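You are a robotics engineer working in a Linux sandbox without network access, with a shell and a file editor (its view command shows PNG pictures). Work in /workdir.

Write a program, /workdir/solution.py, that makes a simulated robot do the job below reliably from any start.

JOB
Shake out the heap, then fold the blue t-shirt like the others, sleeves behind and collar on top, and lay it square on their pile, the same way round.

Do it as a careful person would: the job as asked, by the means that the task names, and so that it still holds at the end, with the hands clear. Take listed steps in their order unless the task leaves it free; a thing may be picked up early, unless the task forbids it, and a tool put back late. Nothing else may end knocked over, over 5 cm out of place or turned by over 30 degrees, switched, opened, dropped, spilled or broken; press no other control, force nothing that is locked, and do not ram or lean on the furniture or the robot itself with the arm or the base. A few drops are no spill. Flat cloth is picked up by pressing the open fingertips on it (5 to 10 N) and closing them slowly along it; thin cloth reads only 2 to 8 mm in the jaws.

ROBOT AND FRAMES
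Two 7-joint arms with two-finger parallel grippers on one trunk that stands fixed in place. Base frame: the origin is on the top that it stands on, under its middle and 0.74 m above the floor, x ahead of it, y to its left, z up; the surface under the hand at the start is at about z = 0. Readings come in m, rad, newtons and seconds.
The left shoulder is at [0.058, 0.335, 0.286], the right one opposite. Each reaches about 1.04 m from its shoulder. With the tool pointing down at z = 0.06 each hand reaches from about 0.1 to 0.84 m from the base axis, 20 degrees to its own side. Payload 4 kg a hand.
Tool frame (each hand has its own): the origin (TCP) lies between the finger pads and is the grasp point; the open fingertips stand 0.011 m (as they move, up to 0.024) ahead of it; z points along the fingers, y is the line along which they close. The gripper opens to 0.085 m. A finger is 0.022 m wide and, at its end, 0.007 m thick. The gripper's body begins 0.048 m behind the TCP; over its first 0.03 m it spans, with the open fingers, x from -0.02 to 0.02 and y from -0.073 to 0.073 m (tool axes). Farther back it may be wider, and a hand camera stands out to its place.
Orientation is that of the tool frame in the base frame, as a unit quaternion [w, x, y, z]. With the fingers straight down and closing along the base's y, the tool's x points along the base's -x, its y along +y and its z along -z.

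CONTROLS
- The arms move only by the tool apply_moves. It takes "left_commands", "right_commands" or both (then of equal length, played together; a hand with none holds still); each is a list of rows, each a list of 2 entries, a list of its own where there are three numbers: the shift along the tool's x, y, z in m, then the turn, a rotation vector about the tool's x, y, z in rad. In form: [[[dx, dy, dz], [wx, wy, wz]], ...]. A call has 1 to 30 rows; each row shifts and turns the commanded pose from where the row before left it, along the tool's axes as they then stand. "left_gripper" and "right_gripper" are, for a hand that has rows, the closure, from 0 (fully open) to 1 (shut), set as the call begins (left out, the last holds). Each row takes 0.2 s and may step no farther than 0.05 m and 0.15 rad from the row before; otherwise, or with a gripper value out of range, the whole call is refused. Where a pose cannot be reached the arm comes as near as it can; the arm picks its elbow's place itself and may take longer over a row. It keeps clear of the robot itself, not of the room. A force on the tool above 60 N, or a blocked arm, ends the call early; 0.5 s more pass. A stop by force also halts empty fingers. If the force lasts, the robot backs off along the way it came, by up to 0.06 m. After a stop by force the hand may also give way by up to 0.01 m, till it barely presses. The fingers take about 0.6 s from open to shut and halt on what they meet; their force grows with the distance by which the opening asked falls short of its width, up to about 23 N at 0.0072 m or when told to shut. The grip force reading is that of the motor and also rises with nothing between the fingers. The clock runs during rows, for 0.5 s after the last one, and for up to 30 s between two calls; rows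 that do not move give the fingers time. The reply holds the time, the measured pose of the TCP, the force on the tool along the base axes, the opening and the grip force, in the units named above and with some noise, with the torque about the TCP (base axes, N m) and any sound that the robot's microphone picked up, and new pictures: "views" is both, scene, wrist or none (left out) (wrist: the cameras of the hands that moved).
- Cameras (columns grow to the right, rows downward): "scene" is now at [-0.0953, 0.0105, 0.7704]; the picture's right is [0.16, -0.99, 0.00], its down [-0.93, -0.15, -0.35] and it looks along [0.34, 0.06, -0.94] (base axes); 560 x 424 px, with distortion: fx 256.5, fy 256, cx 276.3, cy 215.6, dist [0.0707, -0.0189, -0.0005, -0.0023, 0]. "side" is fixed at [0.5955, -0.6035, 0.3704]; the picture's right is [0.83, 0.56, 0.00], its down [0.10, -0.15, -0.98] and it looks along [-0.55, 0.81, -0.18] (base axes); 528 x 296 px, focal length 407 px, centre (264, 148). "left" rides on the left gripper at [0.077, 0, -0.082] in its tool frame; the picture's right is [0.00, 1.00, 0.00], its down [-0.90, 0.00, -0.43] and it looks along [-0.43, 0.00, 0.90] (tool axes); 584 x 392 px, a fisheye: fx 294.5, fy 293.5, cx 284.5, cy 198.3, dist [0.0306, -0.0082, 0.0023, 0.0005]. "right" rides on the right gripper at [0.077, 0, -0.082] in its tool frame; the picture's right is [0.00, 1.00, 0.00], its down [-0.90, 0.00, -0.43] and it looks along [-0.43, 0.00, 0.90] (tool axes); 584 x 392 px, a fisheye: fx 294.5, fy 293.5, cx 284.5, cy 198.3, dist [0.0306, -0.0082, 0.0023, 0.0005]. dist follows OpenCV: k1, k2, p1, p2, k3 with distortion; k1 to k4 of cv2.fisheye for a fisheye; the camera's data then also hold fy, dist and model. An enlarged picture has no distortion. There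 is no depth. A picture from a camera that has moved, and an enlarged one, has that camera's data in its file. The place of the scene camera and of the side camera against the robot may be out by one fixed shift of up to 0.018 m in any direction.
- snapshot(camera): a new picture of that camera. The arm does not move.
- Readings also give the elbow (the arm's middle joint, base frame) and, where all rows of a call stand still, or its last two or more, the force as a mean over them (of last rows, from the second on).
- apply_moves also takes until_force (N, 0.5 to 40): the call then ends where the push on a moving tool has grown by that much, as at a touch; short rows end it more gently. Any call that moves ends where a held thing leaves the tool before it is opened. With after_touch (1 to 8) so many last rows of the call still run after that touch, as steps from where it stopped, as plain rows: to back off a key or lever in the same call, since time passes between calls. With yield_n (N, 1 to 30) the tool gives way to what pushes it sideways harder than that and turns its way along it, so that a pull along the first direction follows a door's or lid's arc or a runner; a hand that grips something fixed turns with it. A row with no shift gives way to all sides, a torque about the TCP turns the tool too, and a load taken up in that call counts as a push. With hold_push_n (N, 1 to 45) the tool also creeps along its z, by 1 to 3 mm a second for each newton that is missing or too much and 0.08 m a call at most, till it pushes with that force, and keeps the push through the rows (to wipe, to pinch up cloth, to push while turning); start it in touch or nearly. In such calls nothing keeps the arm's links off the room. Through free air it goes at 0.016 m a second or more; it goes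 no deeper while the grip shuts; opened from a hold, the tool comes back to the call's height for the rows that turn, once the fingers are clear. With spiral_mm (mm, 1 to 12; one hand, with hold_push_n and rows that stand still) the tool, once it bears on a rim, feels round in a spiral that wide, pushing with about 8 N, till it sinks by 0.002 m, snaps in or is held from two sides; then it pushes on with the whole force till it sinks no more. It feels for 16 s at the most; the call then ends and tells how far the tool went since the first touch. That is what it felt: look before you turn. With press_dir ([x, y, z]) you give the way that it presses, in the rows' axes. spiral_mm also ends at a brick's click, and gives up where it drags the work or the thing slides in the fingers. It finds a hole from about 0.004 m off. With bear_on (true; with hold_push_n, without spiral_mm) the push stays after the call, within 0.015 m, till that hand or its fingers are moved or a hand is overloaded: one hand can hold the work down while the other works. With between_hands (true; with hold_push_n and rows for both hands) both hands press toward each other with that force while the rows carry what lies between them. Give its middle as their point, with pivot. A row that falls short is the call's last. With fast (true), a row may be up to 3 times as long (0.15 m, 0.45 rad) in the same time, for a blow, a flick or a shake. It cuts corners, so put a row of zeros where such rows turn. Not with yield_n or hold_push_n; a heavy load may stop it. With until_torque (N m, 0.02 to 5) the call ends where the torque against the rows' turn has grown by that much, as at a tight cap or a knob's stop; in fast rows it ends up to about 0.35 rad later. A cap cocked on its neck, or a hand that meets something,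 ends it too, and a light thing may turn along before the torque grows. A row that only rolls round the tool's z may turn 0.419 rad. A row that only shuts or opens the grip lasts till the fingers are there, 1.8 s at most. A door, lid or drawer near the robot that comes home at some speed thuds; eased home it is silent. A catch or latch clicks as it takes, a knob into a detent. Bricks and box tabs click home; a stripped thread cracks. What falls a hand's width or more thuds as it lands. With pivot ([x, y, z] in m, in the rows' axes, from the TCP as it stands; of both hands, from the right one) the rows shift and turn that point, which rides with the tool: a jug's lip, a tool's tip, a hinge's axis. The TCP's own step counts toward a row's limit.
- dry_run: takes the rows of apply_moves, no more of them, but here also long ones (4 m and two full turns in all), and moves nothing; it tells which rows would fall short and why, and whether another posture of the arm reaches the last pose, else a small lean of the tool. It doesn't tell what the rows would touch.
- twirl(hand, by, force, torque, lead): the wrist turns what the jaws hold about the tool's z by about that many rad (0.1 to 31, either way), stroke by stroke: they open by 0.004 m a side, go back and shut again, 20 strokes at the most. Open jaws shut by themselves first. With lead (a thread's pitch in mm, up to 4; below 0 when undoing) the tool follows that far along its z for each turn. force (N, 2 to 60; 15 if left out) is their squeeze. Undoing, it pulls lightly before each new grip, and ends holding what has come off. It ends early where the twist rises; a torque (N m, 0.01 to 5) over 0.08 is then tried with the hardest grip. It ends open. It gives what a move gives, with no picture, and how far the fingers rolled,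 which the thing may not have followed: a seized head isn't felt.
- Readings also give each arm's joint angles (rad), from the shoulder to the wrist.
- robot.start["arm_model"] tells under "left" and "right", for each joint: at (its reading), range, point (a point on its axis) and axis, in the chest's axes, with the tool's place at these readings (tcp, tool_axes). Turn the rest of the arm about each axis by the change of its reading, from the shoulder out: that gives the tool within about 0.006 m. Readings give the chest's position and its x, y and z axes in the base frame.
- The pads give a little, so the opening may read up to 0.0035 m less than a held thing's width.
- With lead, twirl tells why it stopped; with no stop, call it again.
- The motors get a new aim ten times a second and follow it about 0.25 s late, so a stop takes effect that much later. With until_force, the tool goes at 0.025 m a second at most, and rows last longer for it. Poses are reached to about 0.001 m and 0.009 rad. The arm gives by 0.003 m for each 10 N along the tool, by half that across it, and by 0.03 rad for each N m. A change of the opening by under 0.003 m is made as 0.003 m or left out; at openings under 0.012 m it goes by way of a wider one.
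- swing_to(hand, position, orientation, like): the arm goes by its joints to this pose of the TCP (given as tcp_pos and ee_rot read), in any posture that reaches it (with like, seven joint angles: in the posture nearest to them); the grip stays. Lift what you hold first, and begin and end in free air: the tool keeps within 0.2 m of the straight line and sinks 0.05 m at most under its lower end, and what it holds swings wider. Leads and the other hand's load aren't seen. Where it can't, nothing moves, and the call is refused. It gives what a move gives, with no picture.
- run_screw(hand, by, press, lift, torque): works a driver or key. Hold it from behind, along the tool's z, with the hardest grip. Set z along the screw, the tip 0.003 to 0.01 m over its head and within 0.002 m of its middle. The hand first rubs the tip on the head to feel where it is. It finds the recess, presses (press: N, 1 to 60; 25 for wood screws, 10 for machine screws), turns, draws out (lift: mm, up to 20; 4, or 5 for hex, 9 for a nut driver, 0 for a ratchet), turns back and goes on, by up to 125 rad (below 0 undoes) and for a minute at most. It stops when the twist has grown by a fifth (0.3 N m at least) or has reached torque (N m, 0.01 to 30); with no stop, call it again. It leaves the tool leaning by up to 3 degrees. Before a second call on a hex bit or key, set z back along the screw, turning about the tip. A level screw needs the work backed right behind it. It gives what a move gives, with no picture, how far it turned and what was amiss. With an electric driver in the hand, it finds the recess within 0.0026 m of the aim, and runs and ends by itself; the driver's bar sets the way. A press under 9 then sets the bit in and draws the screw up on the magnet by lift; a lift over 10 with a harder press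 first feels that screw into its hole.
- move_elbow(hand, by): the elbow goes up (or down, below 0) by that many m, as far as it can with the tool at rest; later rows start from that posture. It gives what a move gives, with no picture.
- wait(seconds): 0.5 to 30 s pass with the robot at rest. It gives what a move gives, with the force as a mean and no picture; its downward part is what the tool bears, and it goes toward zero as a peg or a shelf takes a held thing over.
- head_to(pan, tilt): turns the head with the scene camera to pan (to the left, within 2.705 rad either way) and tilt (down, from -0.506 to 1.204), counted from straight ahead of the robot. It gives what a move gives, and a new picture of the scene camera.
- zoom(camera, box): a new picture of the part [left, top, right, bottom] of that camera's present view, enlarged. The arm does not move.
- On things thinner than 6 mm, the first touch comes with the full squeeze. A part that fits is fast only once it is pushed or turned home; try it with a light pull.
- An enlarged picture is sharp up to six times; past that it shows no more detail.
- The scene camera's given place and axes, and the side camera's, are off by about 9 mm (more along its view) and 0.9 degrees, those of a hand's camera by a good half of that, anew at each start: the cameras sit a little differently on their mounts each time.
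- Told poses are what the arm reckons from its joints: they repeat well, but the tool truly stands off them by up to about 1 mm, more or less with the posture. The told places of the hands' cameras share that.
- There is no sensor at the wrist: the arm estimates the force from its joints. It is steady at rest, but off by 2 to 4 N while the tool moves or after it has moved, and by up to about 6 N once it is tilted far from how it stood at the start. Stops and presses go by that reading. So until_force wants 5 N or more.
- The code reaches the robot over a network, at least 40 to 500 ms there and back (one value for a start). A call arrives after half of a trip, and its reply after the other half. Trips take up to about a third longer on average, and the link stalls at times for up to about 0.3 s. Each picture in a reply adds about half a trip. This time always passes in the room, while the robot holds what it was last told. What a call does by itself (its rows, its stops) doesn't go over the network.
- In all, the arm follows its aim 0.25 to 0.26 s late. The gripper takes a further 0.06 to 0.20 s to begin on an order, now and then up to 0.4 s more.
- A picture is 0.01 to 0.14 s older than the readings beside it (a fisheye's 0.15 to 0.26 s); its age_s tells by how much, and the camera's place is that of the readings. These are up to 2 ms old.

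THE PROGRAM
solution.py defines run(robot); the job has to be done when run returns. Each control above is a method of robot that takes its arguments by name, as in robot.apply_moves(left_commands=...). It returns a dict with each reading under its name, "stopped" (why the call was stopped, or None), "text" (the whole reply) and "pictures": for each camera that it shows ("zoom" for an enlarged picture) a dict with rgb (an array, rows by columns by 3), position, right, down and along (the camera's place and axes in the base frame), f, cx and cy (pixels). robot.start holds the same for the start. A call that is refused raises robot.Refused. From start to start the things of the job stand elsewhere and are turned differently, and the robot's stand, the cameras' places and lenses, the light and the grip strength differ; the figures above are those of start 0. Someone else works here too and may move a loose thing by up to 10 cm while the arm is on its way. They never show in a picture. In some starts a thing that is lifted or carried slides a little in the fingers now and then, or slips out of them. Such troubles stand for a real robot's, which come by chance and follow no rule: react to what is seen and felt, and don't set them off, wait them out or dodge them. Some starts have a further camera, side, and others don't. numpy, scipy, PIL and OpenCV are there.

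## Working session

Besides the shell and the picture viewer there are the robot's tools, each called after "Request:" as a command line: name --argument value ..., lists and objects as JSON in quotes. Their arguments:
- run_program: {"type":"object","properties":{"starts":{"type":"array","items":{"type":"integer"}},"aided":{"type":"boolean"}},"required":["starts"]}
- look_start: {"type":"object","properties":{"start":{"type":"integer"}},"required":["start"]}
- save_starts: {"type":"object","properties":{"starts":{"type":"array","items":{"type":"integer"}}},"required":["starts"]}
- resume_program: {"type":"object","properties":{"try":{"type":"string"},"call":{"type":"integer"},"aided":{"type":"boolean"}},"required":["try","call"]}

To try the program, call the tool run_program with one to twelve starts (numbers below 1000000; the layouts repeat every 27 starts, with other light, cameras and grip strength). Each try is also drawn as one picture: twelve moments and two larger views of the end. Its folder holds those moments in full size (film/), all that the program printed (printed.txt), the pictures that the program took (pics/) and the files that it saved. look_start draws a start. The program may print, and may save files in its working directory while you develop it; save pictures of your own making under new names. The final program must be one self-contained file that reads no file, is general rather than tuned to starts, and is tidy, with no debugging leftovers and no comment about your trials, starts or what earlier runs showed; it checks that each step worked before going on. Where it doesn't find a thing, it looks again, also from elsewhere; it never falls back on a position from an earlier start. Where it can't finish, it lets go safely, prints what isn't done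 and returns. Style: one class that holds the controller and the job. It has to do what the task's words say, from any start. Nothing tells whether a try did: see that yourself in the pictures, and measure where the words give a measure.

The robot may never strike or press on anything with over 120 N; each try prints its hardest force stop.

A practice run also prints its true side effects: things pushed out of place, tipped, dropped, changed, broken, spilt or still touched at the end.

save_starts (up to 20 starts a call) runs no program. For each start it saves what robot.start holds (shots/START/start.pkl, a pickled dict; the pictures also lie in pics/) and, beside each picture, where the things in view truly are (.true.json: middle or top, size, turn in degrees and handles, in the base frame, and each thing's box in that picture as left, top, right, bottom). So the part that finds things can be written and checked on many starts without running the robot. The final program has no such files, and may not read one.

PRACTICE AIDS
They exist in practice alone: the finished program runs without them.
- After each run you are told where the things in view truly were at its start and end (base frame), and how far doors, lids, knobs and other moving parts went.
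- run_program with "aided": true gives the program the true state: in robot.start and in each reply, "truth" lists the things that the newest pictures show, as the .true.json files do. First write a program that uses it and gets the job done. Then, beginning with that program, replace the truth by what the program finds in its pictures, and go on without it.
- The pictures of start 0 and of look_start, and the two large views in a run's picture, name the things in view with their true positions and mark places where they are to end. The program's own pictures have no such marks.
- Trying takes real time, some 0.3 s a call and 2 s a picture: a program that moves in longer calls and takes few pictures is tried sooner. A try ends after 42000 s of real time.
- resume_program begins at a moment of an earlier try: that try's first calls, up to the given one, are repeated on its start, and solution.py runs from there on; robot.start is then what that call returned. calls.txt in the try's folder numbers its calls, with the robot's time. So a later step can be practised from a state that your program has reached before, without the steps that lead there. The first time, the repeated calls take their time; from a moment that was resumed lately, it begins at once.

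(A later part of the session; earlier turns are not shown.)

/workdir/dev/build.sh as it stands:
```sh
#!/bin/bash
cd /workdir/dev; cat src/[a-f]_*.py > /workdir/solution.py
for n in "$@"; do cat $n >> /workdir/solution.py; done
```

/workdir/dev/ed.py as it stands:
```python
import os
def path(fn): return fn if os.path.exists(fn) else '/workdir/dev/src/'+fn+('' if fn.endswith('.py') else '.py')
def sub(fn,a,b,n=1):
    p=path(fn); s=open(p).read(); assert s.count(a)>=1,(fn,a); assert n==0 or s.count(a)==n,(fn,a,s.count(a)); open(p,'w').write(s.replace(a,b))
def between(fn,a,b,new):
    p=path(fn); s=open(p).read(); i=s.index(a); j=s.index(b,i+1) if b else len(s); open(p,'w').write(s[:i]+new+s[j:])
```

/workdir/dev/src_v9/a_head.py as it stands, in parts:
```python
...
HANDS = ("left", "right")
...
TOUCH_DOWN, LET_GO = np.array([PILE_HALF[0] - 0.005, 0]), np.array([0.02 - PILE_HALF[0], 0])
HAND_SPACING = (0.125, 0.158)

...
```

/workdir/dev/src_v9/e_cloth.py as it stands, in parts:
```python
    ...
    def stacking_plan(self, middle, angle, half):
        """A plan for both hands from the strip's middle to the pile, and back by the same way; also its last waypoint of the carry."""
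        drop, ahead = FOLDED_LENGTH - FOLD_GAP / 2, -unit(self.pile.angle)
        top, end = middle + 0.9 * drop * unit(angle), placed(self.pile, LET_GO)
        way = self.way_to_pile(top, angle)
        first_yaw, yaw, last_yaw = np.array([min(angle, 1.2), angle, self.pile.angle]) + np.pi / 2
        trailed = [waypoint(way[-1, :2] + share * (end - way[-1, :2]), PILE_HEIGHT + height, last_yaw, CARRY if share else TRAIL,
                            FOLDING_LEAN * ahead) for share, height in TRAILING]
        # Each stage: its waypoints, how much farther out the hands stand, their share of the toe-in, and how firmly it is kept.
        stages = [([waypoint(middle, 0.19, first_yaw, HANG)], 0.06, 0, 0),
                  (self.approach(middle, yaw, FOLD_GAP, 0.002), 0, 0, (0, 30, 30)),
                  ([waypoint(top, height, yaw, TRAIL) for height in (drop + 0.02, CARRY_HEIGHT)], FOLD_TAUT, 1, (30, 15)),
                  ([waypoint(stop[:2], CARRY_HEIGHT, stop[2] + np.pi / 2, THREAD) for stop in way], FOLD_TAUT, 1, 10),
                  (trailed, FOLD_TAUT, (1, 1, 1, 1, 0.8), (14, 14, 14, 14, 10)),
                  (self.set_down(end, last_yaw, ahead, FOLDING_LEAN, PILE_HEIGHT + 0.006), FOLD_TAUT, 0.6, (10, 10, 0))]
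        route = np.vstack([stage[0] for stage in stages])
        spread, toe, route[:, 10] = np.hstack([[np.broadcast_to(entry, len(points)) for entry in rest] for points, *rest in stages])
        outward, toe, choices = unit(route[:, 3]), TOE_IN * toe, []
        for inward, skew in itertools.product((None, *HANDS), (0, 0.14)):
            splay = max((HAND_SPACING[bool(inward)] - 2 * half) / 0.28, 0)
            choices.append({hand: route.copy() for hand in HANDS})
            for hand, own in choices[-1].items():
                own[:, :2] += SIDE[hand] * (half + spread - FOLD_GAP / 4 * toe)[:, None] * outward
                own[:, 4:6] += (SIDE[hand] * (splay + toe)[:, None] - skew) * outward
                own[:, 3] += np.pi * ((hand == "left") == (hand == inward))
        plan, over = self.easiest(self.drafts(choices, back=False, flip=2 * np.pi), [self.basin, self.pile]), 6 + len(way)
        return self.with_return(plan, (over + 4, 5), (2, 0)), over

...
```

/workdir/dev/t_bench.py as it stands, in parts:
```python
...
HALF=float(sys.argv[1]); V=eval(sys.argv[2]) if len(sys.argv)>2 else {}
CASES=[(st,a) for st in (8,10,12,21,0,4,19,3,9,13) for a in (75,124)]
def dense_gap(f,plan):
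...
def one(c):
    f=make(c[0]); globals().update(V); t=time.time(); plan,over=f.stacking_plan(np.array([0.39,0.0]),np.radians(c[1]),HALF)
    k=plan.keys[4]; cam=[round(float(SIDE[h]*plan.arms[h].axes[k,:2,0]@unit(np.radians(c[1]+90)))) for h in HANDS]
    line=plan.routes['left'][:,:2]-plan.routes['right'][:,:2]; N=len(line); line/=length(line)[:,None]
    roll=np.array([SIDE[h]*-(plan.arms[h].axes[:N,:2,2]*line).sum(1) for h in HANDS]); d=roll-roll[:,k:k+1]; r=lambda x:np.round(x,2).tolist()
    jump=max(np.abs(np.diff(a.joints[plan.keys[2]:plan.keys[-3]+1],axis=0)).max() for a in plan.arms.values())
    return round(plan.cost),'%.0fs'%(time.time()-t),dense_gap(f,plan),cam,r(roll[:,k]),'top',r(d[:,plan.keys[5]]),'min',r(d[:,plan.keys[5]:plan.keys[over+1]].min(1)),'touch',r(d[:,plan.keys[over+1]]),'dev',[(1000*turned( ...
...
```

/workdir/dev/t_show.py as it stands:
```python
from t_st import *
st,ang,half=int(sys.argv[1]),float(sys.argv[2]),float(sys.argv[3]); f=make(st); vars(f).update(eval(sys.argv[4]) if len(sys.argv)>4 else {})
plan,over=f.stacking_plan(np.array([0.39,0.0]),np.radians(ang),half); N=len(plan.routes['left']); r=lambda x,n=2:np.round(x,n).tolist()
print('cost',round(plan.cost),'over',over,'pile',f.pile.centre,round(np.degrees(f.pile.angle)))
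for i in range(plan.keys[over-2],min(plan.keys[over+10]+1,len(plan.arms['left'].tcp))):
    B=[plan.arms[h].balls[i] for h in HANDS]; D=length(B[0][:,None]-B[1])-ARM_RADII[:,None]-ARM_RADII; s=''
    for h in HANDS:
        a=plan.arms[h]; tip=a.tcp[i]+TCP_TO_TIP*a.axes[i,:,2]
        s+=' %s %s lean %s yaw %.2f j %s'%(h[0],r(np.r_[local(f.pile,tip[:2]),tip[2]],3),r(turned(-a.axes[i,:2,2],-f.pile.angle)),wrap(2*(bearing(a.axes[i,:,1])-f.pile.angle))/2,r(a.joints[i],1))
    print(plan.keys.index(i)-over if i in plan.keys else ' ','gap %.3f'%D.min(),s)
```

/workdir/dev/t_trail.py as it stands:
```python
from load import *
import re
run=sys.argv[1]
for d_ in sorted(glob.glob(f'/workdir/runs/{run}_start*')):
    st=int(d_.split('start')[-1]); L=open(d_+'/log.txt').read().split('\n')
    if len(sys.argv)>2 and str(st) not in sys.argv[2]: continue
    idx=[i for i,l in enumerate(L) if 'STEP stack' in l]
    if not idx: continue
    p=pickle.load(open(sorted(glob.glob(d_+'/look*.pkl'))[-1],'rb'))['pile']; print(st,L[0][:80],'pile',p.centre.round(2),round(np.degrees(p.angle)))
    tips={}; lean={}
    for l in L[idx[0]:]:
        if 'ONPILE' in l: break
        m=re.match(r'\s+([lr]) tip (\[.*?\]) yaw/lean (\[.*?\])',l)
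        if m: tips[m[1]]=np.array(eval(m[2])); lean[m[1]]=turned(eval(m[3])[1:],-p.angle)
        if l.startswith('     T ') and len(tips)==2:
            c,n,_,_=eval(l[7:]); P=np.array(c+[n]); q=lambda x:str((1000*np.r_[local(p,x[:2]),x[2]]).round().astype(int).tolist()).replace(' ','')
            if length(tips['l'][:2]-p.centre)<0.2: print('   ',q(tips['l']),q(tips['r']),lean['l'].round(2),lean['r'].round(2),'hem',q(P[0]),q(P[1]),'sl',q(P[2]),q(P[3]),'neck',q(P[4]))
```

```bash
cd /workdir/dev; export OMP_NUM_THREADS=1; python3 t_trail.py 022 237,224,230,220,235,240 | cut -c1-200; cat t_st.py; sed -i 's/vars(f).update(eval/globals().update(eval/' t_show.py; ./build.sh; python3 t_show.py 21 110 0.056 | cut -c1-250
```

```text
220 1 apply_moves[2] park<park<survey clock 1.1 real 3/3  pile [-0.1   0.45] 16
    [-79,-48,268] [-54,-154,271] [-0.39  0.17] [-0.01 -0.52] hem [-69,-84,82] [-76,-114,94] sl [-59,-121,130] [-98,-106,145] neck [-19,-74,84]
    [76,67,266] [74,-40,271] [-0.49  0.2 ] [-0.67 -0.47] hem [84,41,78] [59,-9,90] sl [76,-10,129] [49,18,141] neck [116,15,80]
    [-14,55,159] [-14,-56,160] [-0.56  0.21] [-0.49 -0.52] hem [114,40,42] [91,-21,52] sl [60,-13,46] [36,7,51] neck [125,10,29]
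    [-94,57,58] [-93,-57,59] [-0.43  0.14] [-0.26 -0.45] hem [86,42,51] [74,-24,55] sl [47,-11,49] [21,11,52] neck [94,12,43]
    [-123,55,71] [-124,-57,70] [-0.42  0.15] [-0.2  -0.45] hem [86,42,50] [75,-23,54] sl [47,-11,49] [21,11,51] neck [95,13,43]
224 1 apply_moves[2] park<park<survey clock 1.0 real 2/2  pile [-0.14  0.47] 56
    [-144,-17,270] [-148,-126,271] [-0.03  0.36] [-0.21 -0.36] hem [-158,-35,78] [-141,-113,89] sl [-172,-86,128] [-159,-46,138] neck [-114,-81,80]
    [70,59,272] [68,-48,271] [-0.39  0.25] [-0.78 -0.26] hem [52,53,76] [58,-38,87] sl [46,-4,129] [55,36,137] neck [88,-7,82]
    [4,54,174] [4,-55,174] [-0.4   0.35] [-0.69 -0.34] hem [107,47,45] [96,-50,43] sl [49,-6,47] [53,33,55] neck [118,-13,24]
    [-95,55,59] [-96,-56,59] [-0.37  0.29] [-0.4 -0.3] hem [84,59,52] [77,-47,53] sl [40,-3,49] [38,36,52] neck [97,-1,44]
    [-124,56,71] [-124,-56,70] [-0.41  0.3 ] [-0.41 -0.29] hem [85,60,52] [79,-48,52] sl [41,-2,48] [39,36,52] neck [97,-1,44]
230 1 apply_moves[2] park<park<survey clock 1.1 real 4/4  pile [-0.13  0.43] 78
    [-115,55,270] [-132,-49,268] [0.03 0.37] [-0.37 -0.31] hem [-131,40,80] [-109,-27,79] sl [-145,-13,140] [-133,25,139] neck [-82,4,84]
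    [62,82,272] [65,-23,271] [-0.28  0.21] [-0.77 -0.18] hem [42,83,80] [47,-18,82] sl [50,12,142] [48,59,137] neck [84,29,85]
    [5,54,173] [4,-54,174] [-0.24  0.29] [-0.66 -0.19] hem [105,58,51] [112,-77,33] sl [50,-19,47] [48,33,49] neck [121,-1,27]
    [-93,54,58] [-94,-56,59] [-0.33  0.3 ] [-0.46 -0.29] hem [71,57,65] [89,-78,50] sl [32,-21,48] [36,26,47] neck [92,-2,44]
    [-125,55,71] [-124,-54,71] [-0.39  0.3 ] [-0.44 -0.3 ] hem [71,57,65] [89,-78,50] sl [32,-21,48] [36,26,47] neck [92,-2,44]
235 1 apply_moves[2] park<park<survey clock 1.0 real 3/3  pile [-0.21  0.12] 113
    [12,-133,270] [-54,-219,272] [-0.03  0.29] [-0.39 -0.36] hem [-9,-150,87] [-74,-195,86] sl [-59,-191,136] [-26,-157,141] neck [32,-222,94]
    [101,62,268] [97,-44,270] [-0.28  0.18] [-0.59 -0.49] hem [108,43,84] [86,-41,81] sl [92,-27,132] [92,23,137] neck [163,-2,90]
    [-13,54,160] [-13,-54,160] [-0.41  0.24] [-0.38 -0.52] hem [98,29,51] [79,-67,53] sl [38,-38,63] [39,10,48] neck [132,2,37]
    [-94,55,58] [-94,-55,59] [-0.19  0.15] [ 0.01 -0.34] hem [74,42,58] [50,-77,61] sl [31,-42,57] [30,8,49] neck [92,-2,43]
    [-110,63,73] [-107,-45,73] [-0.17  0.14] [ 0.04 -0.39] hem [75,43,57] [53,-75,59] sl [32,-42,57] [30,8,48] neck [93,0,43]
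237 1 apply_moves[2] park<park<survey clock 1.1 real 3/3  pile [-0.09  0.46] 66
    [-138,54,268] [-149,-54,270] [-0.05  0.36] [-0.4  -0.33] hem [-163,47,79] [-180,-42,81] sl [-159,-14,146] [-179,18,135] neck [-105,-7,80]
    [54,77,269] [53,-29,269] [-0.29  0.22] [-0.81 -0.17] hem [72,75,79] [78,-44,79] sl [57,10,142] [43,43,129] neck [112,10,85]
    [3,55,172] [4,-56,174] [-0.34  0.37] [-0.81 -0.18] hem [111,51,43] [75,-92,15] sl [30,-18,47] [30,17,46] neck [123,-12,35]
    [-94,58,58] [-94,-57,59] [-0.36  0.29] [-0.48 -0.29] hem [90,54,47] [78,-91,32] sl [27,-16,47] [29,17,49] neck [94,-7,43]
    [-125,56,70] [-124,-56,71] [-0.4   0.29] [-0.46 -0.29] hem [89,55,46] [78,-91,30] sl [27,-16,47] [30,17,48] neck [94,-7,43]
240 1 apply_moves[2] park<park<survey clock 1.2 real 3/3  pile [-0.1   0.17] 24
    [54,-8,269] [129,-85,270] [-0.3   0.21] [ 0.26 -0.27] hem [57,-16,74] [123,-60,77] sl [84,-28,161] [82,-77,143] neck [117,-20,80]
    [99,51,268] [99,-57,269] [-0.36  0.39] [ 0.12 -0.39] hem [98,39,71] [107,-32,76] sl [109,20,161] [74,-16,141] neck [134,3,80]
    [4,54,173] [4,-54,175] [-0.47  0.37] [ 0.24 -0.37] hem [98,39,50] [110,-42,45] sl [39,27,71] [31,-14,50] neck [122,2,32]
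    [-94,55,58] [-95,-56,59] [-0.38  0.29] [ 0.41 -0.16] hem [67,31,63] [79,-50,57] sl [14,24,54] [21,-19,46] neck [89,-7,45]
    [-119,59,72] [-118,-50,71] [-0.4  0.3] [ 0.46 -0.16] hem [70,29,60] [76,-54,59] sl [14,24,55] [21,-19,46] neck [88,-11,47]
import os; os.environ['OMP_NUM_THREADS']='1'
from load import *
from mock2 import PILES
exec(open('dbg.py').read().split('def run')[0].replace('class Dev','class Dev0'))
def make(st):
    f=folder(st); L=layout(st); f.table=box(*L['table']); x,y,a=PILES[st]; f.pile=box((x,y),np.radians(a),(0.11,0.089),0.04); f.basin=box((0.26,-0.9),0,BASIN_HALF,0.085); return f
if __name__=='__main__':
  for st in map(int,sys.argv[1].split(',')):
    for ang in (60,110):
        f=make(st); t=time.time(); plan,over=f.stacking_plan(np.array([0.38,0.02]),np.radians(ang),0.066)
        dev={h:(a.tcp+TCP_TO_TIP*a.axes[...,2]-plan.routes[h][:,:3]) for h,a in plan.arms.items()}
        print(st,ang,'cost %.0f'%plan.cost,'%.1fs'%(time.time()-t),plan.clear,'over',over,Dev0.explain(f,plan),'max dev',[length(d).max().round(3) for d in dev.values()],'at trail',[turned(d[plan.keys[over+1],:2],-f.pile.angle).round(3) for d in dev.values()])
cost 99 over 11 pile [-0.1    0.456] 66
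-2 gap 0.049  l [-0.226, -0.153, 0.27] lean [-0.1, 0.35] yaw 0.02 j [2.3, -0.0, -0.3, 2.0, 0.2, 1.5, 0.9] r [-0.221, -0.265, 0.27] lean [0.12, -0.35] yaw 0.03 j [0.7, 0.9, -1.5, 1.4, 0.5, 1.4, 0.7]
  gap 0.013  l [-0.201, -0.052, 0.27] lean [-0.09, 0.36] yaw -0.06 j [2.5, 0.1, -0.5, 1.9, 0.2, 1.5, 0.6] r [-0.205, -0.163, 0.27] lean [-0.01, -0.36] yaw -0.03 j [0.9, 0.8, -1.4, 1.4, 0.6, 1.2, 0.5]
-1 gap 0.023  l [-0.173, 0.044, 0.27] lean [-0.02, 0.35] yaw -0.14 j [2.7, 0.3, -0.6, 1.7, 0.2, 1.6, 0.3] r [-0.187, -0.067, 0.27] lean [-0.19, -0.35] yaw -0.09 j [1.1, 0.8, -1.2, 1.4, 0.8, 1.1, 0.3]
  gap 0.012  l [-0.09, 0.055, 0.27] lean [-0.05, 0.34] yaw -0.11 j [2.9, 0.2, -0.7, 1.7, 0.1, 1.6, 0.1] r [-0.1, -0.056, 0.27] lean [-0.5, -0.29] yaw -0.07 j [1.3, 0.7, -1.0, 1.4, 1.1, 0.9, 0.2]
  gap 0.011  l [-0.014, 0.07, 0.27] lean [-0.16, 0.27] yaw -0.06 j [2.9, 0.2, -0.7, 1.8, -0.0, 1.5, 0.0] r [-0.019, -0.04, 0.27] lean [-0.71, -0.23] yaw 0.00 j [1.4, 0.8, -0.8, 1.4, 1.4, 0.8, 0.0]
0 gap 0.011  l [0.06, 0.077, 0.271] lean [-0.32, 0.22] yaw -0.02 j [2.9, 0.2, -0.8, 1.8, -0.2, 1.4, -0.0] r [0.059, -0.033, 0.27] lean [-0.8, -0.18] yaw 0.00 j [1.5, 0.9, -0.7, 1.2, 1.6, 0.8, 0.0]
1 gap 0.009  l [0.106, 0.059, 0.237] lean [-0.42, 0.21] yaw -0.02 j [2.9, 0.2, -0.8, 2.0, -0.3, 1.2, 0.1] r [0.106, -0.048, 0.235] lean [-0.84, -0.1] yaw -0.00 j [1.6, 1.0, -0.6, 1.1, 1.7, 0.8, -0.0]
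2 gap 0.006  l [0.038, 0.056, 0.2] lean [-0.37, 0.35] yaw -0.00 j [2.9, 0.4, -0.7, 1.9, -0.2, 1.3, 0.1] r [0.038, -0.056, 0.2] lean [-0.82, -0.11] yaw 0.01 j [1.6, 0.9, -0.6, 1.4, 1.8, 0.8, -0.3]
3 gap 0.010  l [-0.013, 0.056, 0.16] lean [-0.36, 0.37] yaw 0.01 j [2.9, 0.5, -0.6, 1.9, -0.1, 1.2, 0.1] r [-0.013, -0.056, 0.16] lean [-0.76, -0.27] yaw 0.08 j [1.4, 0.9, -0.7, 1.6, 2.0, 0.7, -0.5]
4 gap 0.014  l [-0.048, 0.056, 0.12] lean [-0.4, 0.36] yaw 0.02 j [2.8, 0.6, -0.6, 2.0, -0.0, 1.1, 0.2] r [-0.048, -0.056, 0.12] lean [-0.61, -0.36] yaw -0.00 j [1.4, 0.9, -0.7, 1.6, 1.9, 0.5, -0.4]
5 gap 0.020  l [-0.074, 0.057, 0.08] lean [-0.4, 0.33] yaw 0.02 j [2.8, 0.7, -0.6, 2.0, 0.0, 1.0, 0.3] r [-0.074, -0.057, 0.08] lean [-0.55, -0.3] yaw 0.00 j [1.4, 0.9, -0.7, 1.6, 1.7, 0.6, -0.4]
6 gap 0.012  l [-0.095, 0.057, 0.058] lean [-0.36, 0.29] yaw 0.00 j [2.8, 0.7, -0.5, 2.0, 0.1, 0.9, 0.3] r [-0.095, -0.057, 0.058] lean [-0.47, -0.28] yaw -0.02 j [1.4, 1.0, -0.8, 1.6, 1.5, 0.6, -0.2]
7 gap 0.015  l [-0.124, 0.057, 0.071] lean [-0.41, 0.28] yaw 0.02 j [2.7, 0.7, -0.5, 2.0, 0.1, 1.0, 0.4] r [-0.124, -0.057, 0.071] lean [-0.44, -0.28] yaw 0.00 j [1.4, 0.9, -0.8, 1.6, 1.5, 0.6, -0.2]
8 gap 0.032  l [-0.125, 0.057, 0.13] lean [-0.33, 0.27] yaw -0.02 j [2.7, 0.5, -0.6, 2.0, 0.1, 1.1, 0.4] r [-0.125, -0.057, 0.13] lean [-0.47, -0.31] yaw -0.02 j [1.3, 0.8, -0.9, 1.7, 1.4, 0.6, -0.1]
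9 gap 0.014  l [-0.048, 0.056, 0.12] lean [-0.4, 0.36] yaw 0.02 j [2.8, 0.6, -0.6, 2.0, -0.0, 1.1, 0.2] r [-0.048, -0.056, 0.12] lean [-0.61, -0.36] yaw -0.00 j [1.4, 0.9, -0.7, 1.6, 1.9, 0.5, -0.4]
10 gap 0.010  l [-0.013, 0.056, 0.16] lean [-0.36, 0.37] yaw 0.01 j [2.9, 0.5, -0.6, 1.9, -0.1, 1.2, 0.1] r [-0.013, -0.056, 0.16] lean [-0.76, -0.27] yaw 0.08 j [1.4, 0.9, -0.7, 1.6, 2.0, 0.7, -0.5]
```

```bash
cd /workdir/dev; export OMP_NUM_THREADS=1; PYTHONPATH=. python3 - <<'E'
from ed import *
sub('e_cloth','(None, *HANDS), (0, 0.14))','(None, *HANDS), SKEWS)')
sub('a_head','HAND_SPACING = (0.125, 0.158)','HAND_SPACING, SKEWS = (0.125, 0.158), (0, 0.14)')
sub('t_bench.py','CASES=[(st,a) for st in (8,10,12,21,0,4,19,3,9,13) for a in (75,124)]','CASES=[(st,a) for st in eval(os.environ.get("L","(8,10,12,21,0,4,19,3,9,13)")) for a in eval(os.environ.get("A","(75,124)"))]')
sub('t_bench.py','globals().update(V)','__import__("load").__dict__.update(V)')
sub('t_show.py','globals().update(eval','__import__("load").__dict__.update(eval')
E
./build.sh; for sk in "(0,0.14)" "(-0.14,)" "(-0.24,)"; do echo $sk; L="(8,14,21,20,25,12)" A="(68,110,124)" python3 t_bench.py 0.056 "dict(SKEWS=$sk)" | cut -c1-260; done
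```

```text
(0,0.14)
(8, 68) 70 6s (0.006, 24) [1, -1] [0.19, 0.19] top [0.18, 0.18] min [0.04, 0.03] touch [0.02, -0.01] dev [[-4, 0], [-4, 4]] over 10 {'ltoe': '9@11', 'rlean': '7@10', 'rtoe': '11@11', 'smooth': 22}
(8, 110) 69 7s (0.006, 25) [1, -1] [0.19, 0.19] top [0.18, 0.18] min [0.04, 0.04] touch [0.02, -0.0] dev [[-4, 0], [-4, 4]] over 11 {'ltoe': '9@12', 'rlean': '7@11', 'rtoe': '11@12', 'smooth': 23}
(8, 124) 69 7s (0.006, 12) [1, -1] [0.19, 0.19] top [0.18, 0.18] min [0.04, 0.04] touch [0.02, -0.0] dev [[-4, 0], [-4, 4]] over 12 {'ltoe': '9@13', 'rlean': '7@12', 'rtoe': '11@13', 'smooth': 23}
(14, 68) 86 5s (0.005, 12) [1, -1] [0.18, 0.19] top [0.18, 0.18] min [0.03, 0.01] touch [-0.02, -0.04] dev [[-2, 1], [-2, 7]] over 10 {'llean': '4@12', 'ltoe': '16@11', 'rlean': '6@10', 'rtoe': '19@11', 'smooth': 22}
(14, 110) 83 4s (0.006, 13) [1, -1] [0.19, 0.19] top [0.18, 0.18] min [0.04, 0.01] touch [-0.01, -0.04] dev [[-2, 1], [-2, 6]] over 11 {'ltoe': '14@12', 'rlean': '6@11', 'rtoe': '20@12', 'smooth': 23}
(14, 124) 83 5s (0.006, 14) [1, -1] [0.19, 0.19] top [0.18, 0.18] min [0.04, 0.01] touch [-0.01, -0.04] dev [[-2, 1], [-2, 7]] over 12 {'ltoe': '14@13', 'rlean': '6@12', 'rtoe': '20@13', 'smooth': 22}
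(21, 68) 99 7s (0.003, 13) [1, -1] [0.19, 0.18] top [0.18, 0.18] min [0.03, -0.01] touch [0.03, -0.08] dev [[-3, 3], [-4, 8]] over 10 {'ltoe': '8@11', 'rpos': '5@10', 'rlean': '9@10', 'rtoe': '32@11', 'arms': '3@12', 'smooth': 24}
(21, 110) 99 5s (0.003, 14) [1, -1] [0.19, 0.18] top [0.18, 0.18] min [0.03, -0.01] touch [0.03, -0.08] dev [[-3, 3], [-4, 8]] over 11 {'ltoe': '8@12', 'rpos': '5@11', 'rlean': '9@11', 'rtoe': '33@12', 'arms': '3@13', 'smooth': 25}
(21, 124) 99 8s (0.003, 15) [1, -1] [0.19, 0.18] top [0.18, 0.18] min [0.03, -0.01] touch [0.03, -0.08] dev [[-3, 3], [-4, 8]] over 12 {'ltoe': '8@13', 'rpos': '5@12', 'rlean': '9@12', 'rtoe': '32@13', 'arms': '3@14', 'smooth': 25}
(20, 68) 44 6s (0.008, 10) [1, -1] [0.19, 0.19] top [0.18, 0.18] min [0.1, 0.12] touch [0.12, 0.11] dev [[-1, 0], [-2, 2]] over 10 {'rlean': '6@10', 'smooth': 21}
(20, 110) 43 7s (0.008, 11) [1, -1] [0.19, 0.19] top [0.18, 0.18] min [0.1, 0.12] touch [0.12, 0.11] dev [[-2, 0], [-3, 1]] over 11 {'rlean': '7@11', 'smooth': 21}
(20, 124) 43 7s (0.008, 12) [1, -1] [0.19, 0.19] top [0.18, 0.18] min [0.1, 0.12] touch [0.12, 0.11] dev [[-2, 0], [-2, 1]] over 12 {'rlean': '6@12', 'smooth': 21}
(25, 68) 67 6s (0.005, 12) [1, -1] [0.05, 0.33] top [0.18, 0.17] min [0.05, 0.05] touch [-0.04, 0.06] dev [[-6, 0], [-8, 7]] over 10 {'ltoe': '12@11', 'rlean': '6@10', 'rtoe': '6@11', 'smooth': 21}
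(25, 110) 64 7s (0.005, 13) [1, -1] [0.19, 0.19] top [0.18, 0.18] min [0.06, 0.07] touch [0.0, 0.02] dev [[-2, 0], [-2, 5]] over 11 {'ltoe': '10@12', 'rlean': '6@11', 'rtoe': '8@12', 'smooth': 23}
(25, 124) 62 6s (0.005, 27) [1, -1] [0.19, 0.19] top [0.18, 0.18] min [0.07, 0.06] touch [0.01, 0.02] dev [[-2, 0], [-2, 5]] over 12 {'ltoe': '9@13', 'rlean': '6@12', 'rtoe': '9@13', 'smooth': 22}
(12, 68) 67 7s (0.005, 12) [1, -1] [0.19, 0.18] top [0.18, 0.18] min [0.06, 0.07] touch [0.1, -0.04] dev [[-5, 7], [-7, 13]] over 10 {'ltoe': '4@10', 'rpos': '4@11', 'rlean': '6@10', 'rtoe': '13@11', 'smooth': 22}
(12, 110) 66 6s (0.005, 13) [1, -1] [0.19, 0.19] top [0.18, 0.18] min [0.05, 0.07] touch [0.1, -0.04] dev [[-5, 7], [-7, 13]] over 11 {'ltoe': '4@11', 'rpos': '4@12', 'rlean': '7@11', 'rtoe': '13@12', 'smooth': 22}
(12, 124) 66 6s (0.005, 14) [1, -1] [0.19, 0.19] top [0.18, 0.18] min [0.05, 0.07] touch [0.1, -0.04] dev [[-5, 7], [-7, 13]] over 12 {'ltoe': '4@12', 'rpos': '4@13', 'rlean': '6@12', 'rtoe': '13@13', 'smooth': 23}
sum 1279 58s
(-0.14,)
(8, 68) 72 7s (0.006, 10) [1, -1] [0.32, 0.04] top [0.18, 0.18] min [0.01, 0.07] touch [-0.0, 0.05] dev [[-8, -3], [-11, 0]] over 10 {'ltoe': '14@11', 'rlean': '8@10', 'rtoe': '7@11', 'smooth': 22}
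(8, 110) 70 4s (0.006, 11) [1, -1] [0.32, 0.04] top [0.18, 0.18] min [0.02, 0.07] touch [-0.0, 0.05] dev [[-8, -3], [-11, 0]] over 11 {'ltoe': '13@12', 'rlean': '8@11', 'rtoe': '7@12', 'smooth': 21}
(8, 124) 70 4s (0.006, 12) [1, -1] [0.32, 0.04] top [0.18, 0.18] min [0.02, 0.07] touch [-0.0, 0.05] dev [[-8, -3], [-11, 0]] over 12 {'ltoe': '13@13', 'rlean': '8@12', 'rtoe': '6@13', 'smooth': 21}
(14, 68) 67 4s (0.005, 12) [1, -1] [0.32, 0.04] top [0.18, 0.19] min [0.09, 0.05] touch [0.06, 0.01] dev [[-3, 1], [-3, 5]] over 10 {'ltoe': '5@11', 'rpos': '4@10', 'rlean': '8@10', 'rtoe': '10@11', 'smooth': 23}
(14, 110) 63 3s (0.005, 13) [1, -1] [0.32, 0.04] top [0.18, 0.18] min [0.09, 0.05] touch [0.06, 0.01] dev [[-3, 1], [-3, 5]] over 11 {'ltoe': '5@12', 'rlean': '8@11', 'rtoe': '10@12', 'smooth': 22}
(14, 124) 61 4s (0.005, 14) [1, -1] [0.32, 0.04] top [0.18, 0.18] min [0.09, 0.05] touch [0.06, 0.01] dev [[-3, 1], [-3, 5]] over 12 {'ltoe': '5@13', 'rlean': '8@12', 'rtoe': '10@13', 'smooth': 22}
(21, 68) 82 3s (0.006, 11) [1, -1] [0.32, 0.04] top [0.18, 0.18] min [0.04, 0.02] touch [0.01, -0.02] dev [[-3, 2], [-4, 5]] over 10 {'ltoe': '10@11', 'rlean': '9@10', 'rtoe': '17@11', 'smooth': 23}
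(21, 110) 80 3s (0.006, 12) [1, -1] [0.32, 0.04] top [0.18, 0.18] min [0.04, 0.02] touch [0.01, -0.02] dev [[-3, 2], [-4, 5]] over 11 {'ltoe': '10@12', 'rlean': '9@11', 'rtoe': '17@12', 'smooth': 22}
(21, 124) 81 3s (0.006, 13) [1, -1] [0.32, 0.04] top [0.18, 0.18] min [0.04, 0.02] touch [0.01, -0.02] dev [[-3, 2], [-4, 5]] over 12 {'ltoe': '10@13', 'rlean': '9@12', 'rtoe': '17@13', 'smooth': 23}
(20, 68) 42 3s (0.007, 9) [1, -1] [0.32, 0.04] top [0.18, 0.18] min [0.09, 0.13] touch [0.1, 0.12] dev [[-2, 0], [-2, 2]] over 10 {'rlean': '7@10', 'smooth': 20}
(20, 110) 42 4s (0.008, 10) [1, -1] [0.32, 0.04] top [0.18, 0.18] min [0.08, 0.13] touch [0.1, 0.12] dev [[-2, 0], [-2, 2]] over 11 {'rlean': '6@11', 'smooth': 20}
(20, 124) 42 4s (0.008, 11) [1, -1] [0.32, 0.04] top [0.18, 0.18] min [0.08, 0.13] touch [0.1, 0.12] dev [[-1, 0], [-2, 2]] over 12 {'rlean': '6@12', 'smooth': 20}
(25, 68) 50 3s (0.007, 10) [1, -1] [0.32, 0.04] top [0.18, 0.18] min [0.09, 0.1] touch [0.1, 0.06] dev [[-2, 1], [-3, 3]] over 10 {'rlean': '7@10', 'rtoe': '4@11', 'smooth': 21}
(25, 110) 48 3s (0.007, 11) [1, -1] [0.32, 0.04] top [0.18, 0.18] min [0.09, 0.1] touch [0.1, 0.06] dev [[-2, 1], [-3, 3]] over 11 {'rlean': '7@11', 'rtoe': '4@12', 'smooth': 21}
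(25, 124) 48 4s (0.007, 12) [1, -1] [0.32, 0.04] top [0.18, 0.18] min [0.09, 0.1] touch [0.1, 0.06] dev [[-2, 1], [-3, 3]] over 12 {'rlean': '7@12', 'rtoe': '4@13', 'smooth': 21}
(12, 68) 61 4s (0.007, 9) [1, -1] [0.32, 0.04] top [0.18, 0.18] min [0.02, 0.08] touch [0.04, 0.03] dev [[-5, 1], [-6, 6]] over 10 {'ltoe': '9@11', 'rlean': '7@10', 'rtoe': '6@11', 'smooth': 21}
(12, 110) 61 3s (0.007, 10) [1, -1] [0.32, 0.04] top [0.18, 0.18] min [0.02, 0.08] touch [0.03, 0.03] dev [[-5, 1], [-6, 6]] over 11 {'ltoe': '10@12', 'rlean': '7@11', 'rtoe': '6@12', 'smooth': 21}
(12, 124) 61 3s (0.007, 11) [1, -1] [0.32, 0.04] top [0.18, 0.18] min [0.02, 0.08] touch [0.03, 0.03] dev [[-5, 1], [-6, 6]] over 12 {'ltoe': '10@13', 'rlean': '7@12', 'rtoe': '6@13', 'smooth': 21}
sum 1101 37s
(-0.24,)
(8, 68) 84 4s (0.007, 9) [1, -1] [0.41, -0.07] top [0.18, 0.19] min [-0.01, 0.09] touch [-0.05, 0.1] dev [[-9, -5], [-11, -2]] over 10 {'ltoe': '22@11', 'rlean': '9@10', 'rsteep': '4@11', 'smooth': 23}
(8, 110) 80 3s (0.007, 10) [1, -1] [0.41, -0.07] top [0.19, 0.19] min [-0.01, 0.09] touch [-0.05, 0.1] dev [[-9, -4], [-11, -2]] over 11 {'ltoe': '21@12', 'rlean': '9@11', 'smooth': 21}
(8, 124) 82 3s (0.007, 12) [1, -1] [0.41, -0.07] top [0.19, 0.19] min [-0.01, 0.09] touch [-0.05, 0.11] dev [[-9, -5], [-11, -2]] over 12 {'ltoe': '22@13', 'rlean': '9@12', 'rsteep': '4@13', 'smooth': 21}
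(14, 68) 61 4s (0.005, 12) [1, -1] [0.41, -0.06] top [0.19, 0.19] min [0.07, 0.07] touch [0.08, 0.03] dev [[-3, 1], [-3, 5]] over 10 {'llean': '4@16', 'ltoe': '6@11', 'rlean': '9@10', 'rtoe': '7@11', 'smooth': 23}
(14, 110) 58 4s (0.005, 13) [1, -1] [0.41, -0.07] top [0.19, 0.19] min [0.06, 0.07] touch [0.07, 0.03] dev [[-3, 1], [-3, 5]] over 11 {'ltoe': '6@12', 'rlean': '8@11', 'rtoe': '7@12', 'smooth': 21}
(14, 124) 58 4s (0.005, 24) [1, -1] [0.41, -0.07] top [0.19, 0.19] min [0.06, 0.07] touch [0.07, 0.03] dev [[-2, 1], [-3, 5]] over 12 {'ltoe': '6@13', 'rlean': '8@12', 'rtoe': '7@13', 'smooth': 21}
(21, 68) 90 3s (0.005, 9) [1, -1] [0.41, -0.07] top [0.18, 0.19] min [0.01, 0.04] touch [0.01, 0.01] dev [[-6, 1], [-9, 4]] over 10 {'ltoe': '18@11', 'rlean': '9@10', 'rtoe': '11@11', 'smooth': 27}
(21, 110) 79 4s (0.006, 10) [1, -1] [0.41, -0.07] top [0.19, 0.19] min [0.01, 0.04] touch [0.01, 0.01] dev [[-5, 2], [-8, 4]] over 11 {'ltoe': '15@12', 'rlean': '9@11', 'rtoe': '11@12', 'smooth': 22}
(21, 124) 80 3s (0.006, 11) [1, -1] [0.41, -0.07] top [0.19, 0.19] min [0.01, 0.04] touch [0.0, 0.01] dev [[-5, 2], [-7, 4]] over 12 {'ltoe': '16@13', 'rlean': '9@12', 'rtoe': '10@13', 'smooth': 22}
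(20, 68) 49 3s (0.007, 9) [1, -1] [0.41, -0.07] top [0.18, 0.19] min [0.08, 0.15] touch [0.09, 0.14] dev [[-2, -1], [-2, 1]] over 10 {'ltoe': '5@11', 'rlean': '7@10', 'smooth': 22}
(20, 110) 44 6s (0.007, 10) [1, -1] [0.41, -0.07] top [0.19, 0.19] min [0.07, 0.15] touch [0.08, 0.14] dev [[-2, -1], [-2, 1]] over 11 {'ltoe': '4@12', 'rlean': '7@11', 'smooth': 20}
(20, 124) 44 4s (0.007, 11) [1, -1] [0.41, -0.07] top [0.19, 0.19] min [0.08, 0.14] touch [0.08, 0.14] dev [[-2, -1], [-2, 1]] over 12 {'ltoe': '4@13', 'rlean': '7@12', 'smooth': 19}
(25, 68) 51 3s (0.007, 9) [1, -1] [0.41, -0.07] top [0.19, 0.19] min [0.09, 0.11] touch [0.11, 0.09] dev [[-2, 0], [-3, 3]] over 10 {'llean': '4@16', 'ltoe': '4@11', 'rlean': '8@10', 'smooth': 22}
(25, 110) 47 3s (0.007, 10) [1, -1] [0.41, -0.07] top [0.19, 0.19] min [0.07, 0.12] touch [0.1, 0.09] dev [[-2, 0], [-3, 3]] over 11 {'ltoe': '4@12', 'rlean': '8@11', 'smooth': 20}
(25, 124) 47 4s (0.007, 11) [1, -1] [0.41, -0.07] top [0.19, 0.19] min [0.07, 0.12] touch [0.1, 0.09] dev [[-2, 0], [-3, 3]] over 12 {'ltoe': '4@13', 'rlean': '7@12', 'smooth': 20}
(12, 68) 74 4s (0.006, 9) [1, -1] [0.41, -0.07] top [0.18, 0.19] min [-0.0, 0.1] touch [-0.02, 0.1] dev [[-5, -2], [-5, 2]] over 10 {'ltoe': '19@11', 'rlean': '8@10', 'smooth': 24}
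(12, 110) 70 4s (0.006, 10) [1, -1] [0.41, -0.07] top [0.19, 0.19] min [-0.01, 0.1] touch [-0.02, 0.1] dev [[-5, -2], [-5, 2]] over 11 {'ltoe': '19@12', 'rlean': '8@11', 'smooth': 21}
(12, 124) 70 3s (0.006, 11) [1, -1] [0.41, -0.07] top [0.19, 0.19] min [-0.01, 0.1] touch [-0.02, 0.1] dev [[-4, -2], [-5, 2]] over 12 {'ltoe': '19@13', 'rlean': '8@12', 'smooth': 21}
sum 1168 35s
```

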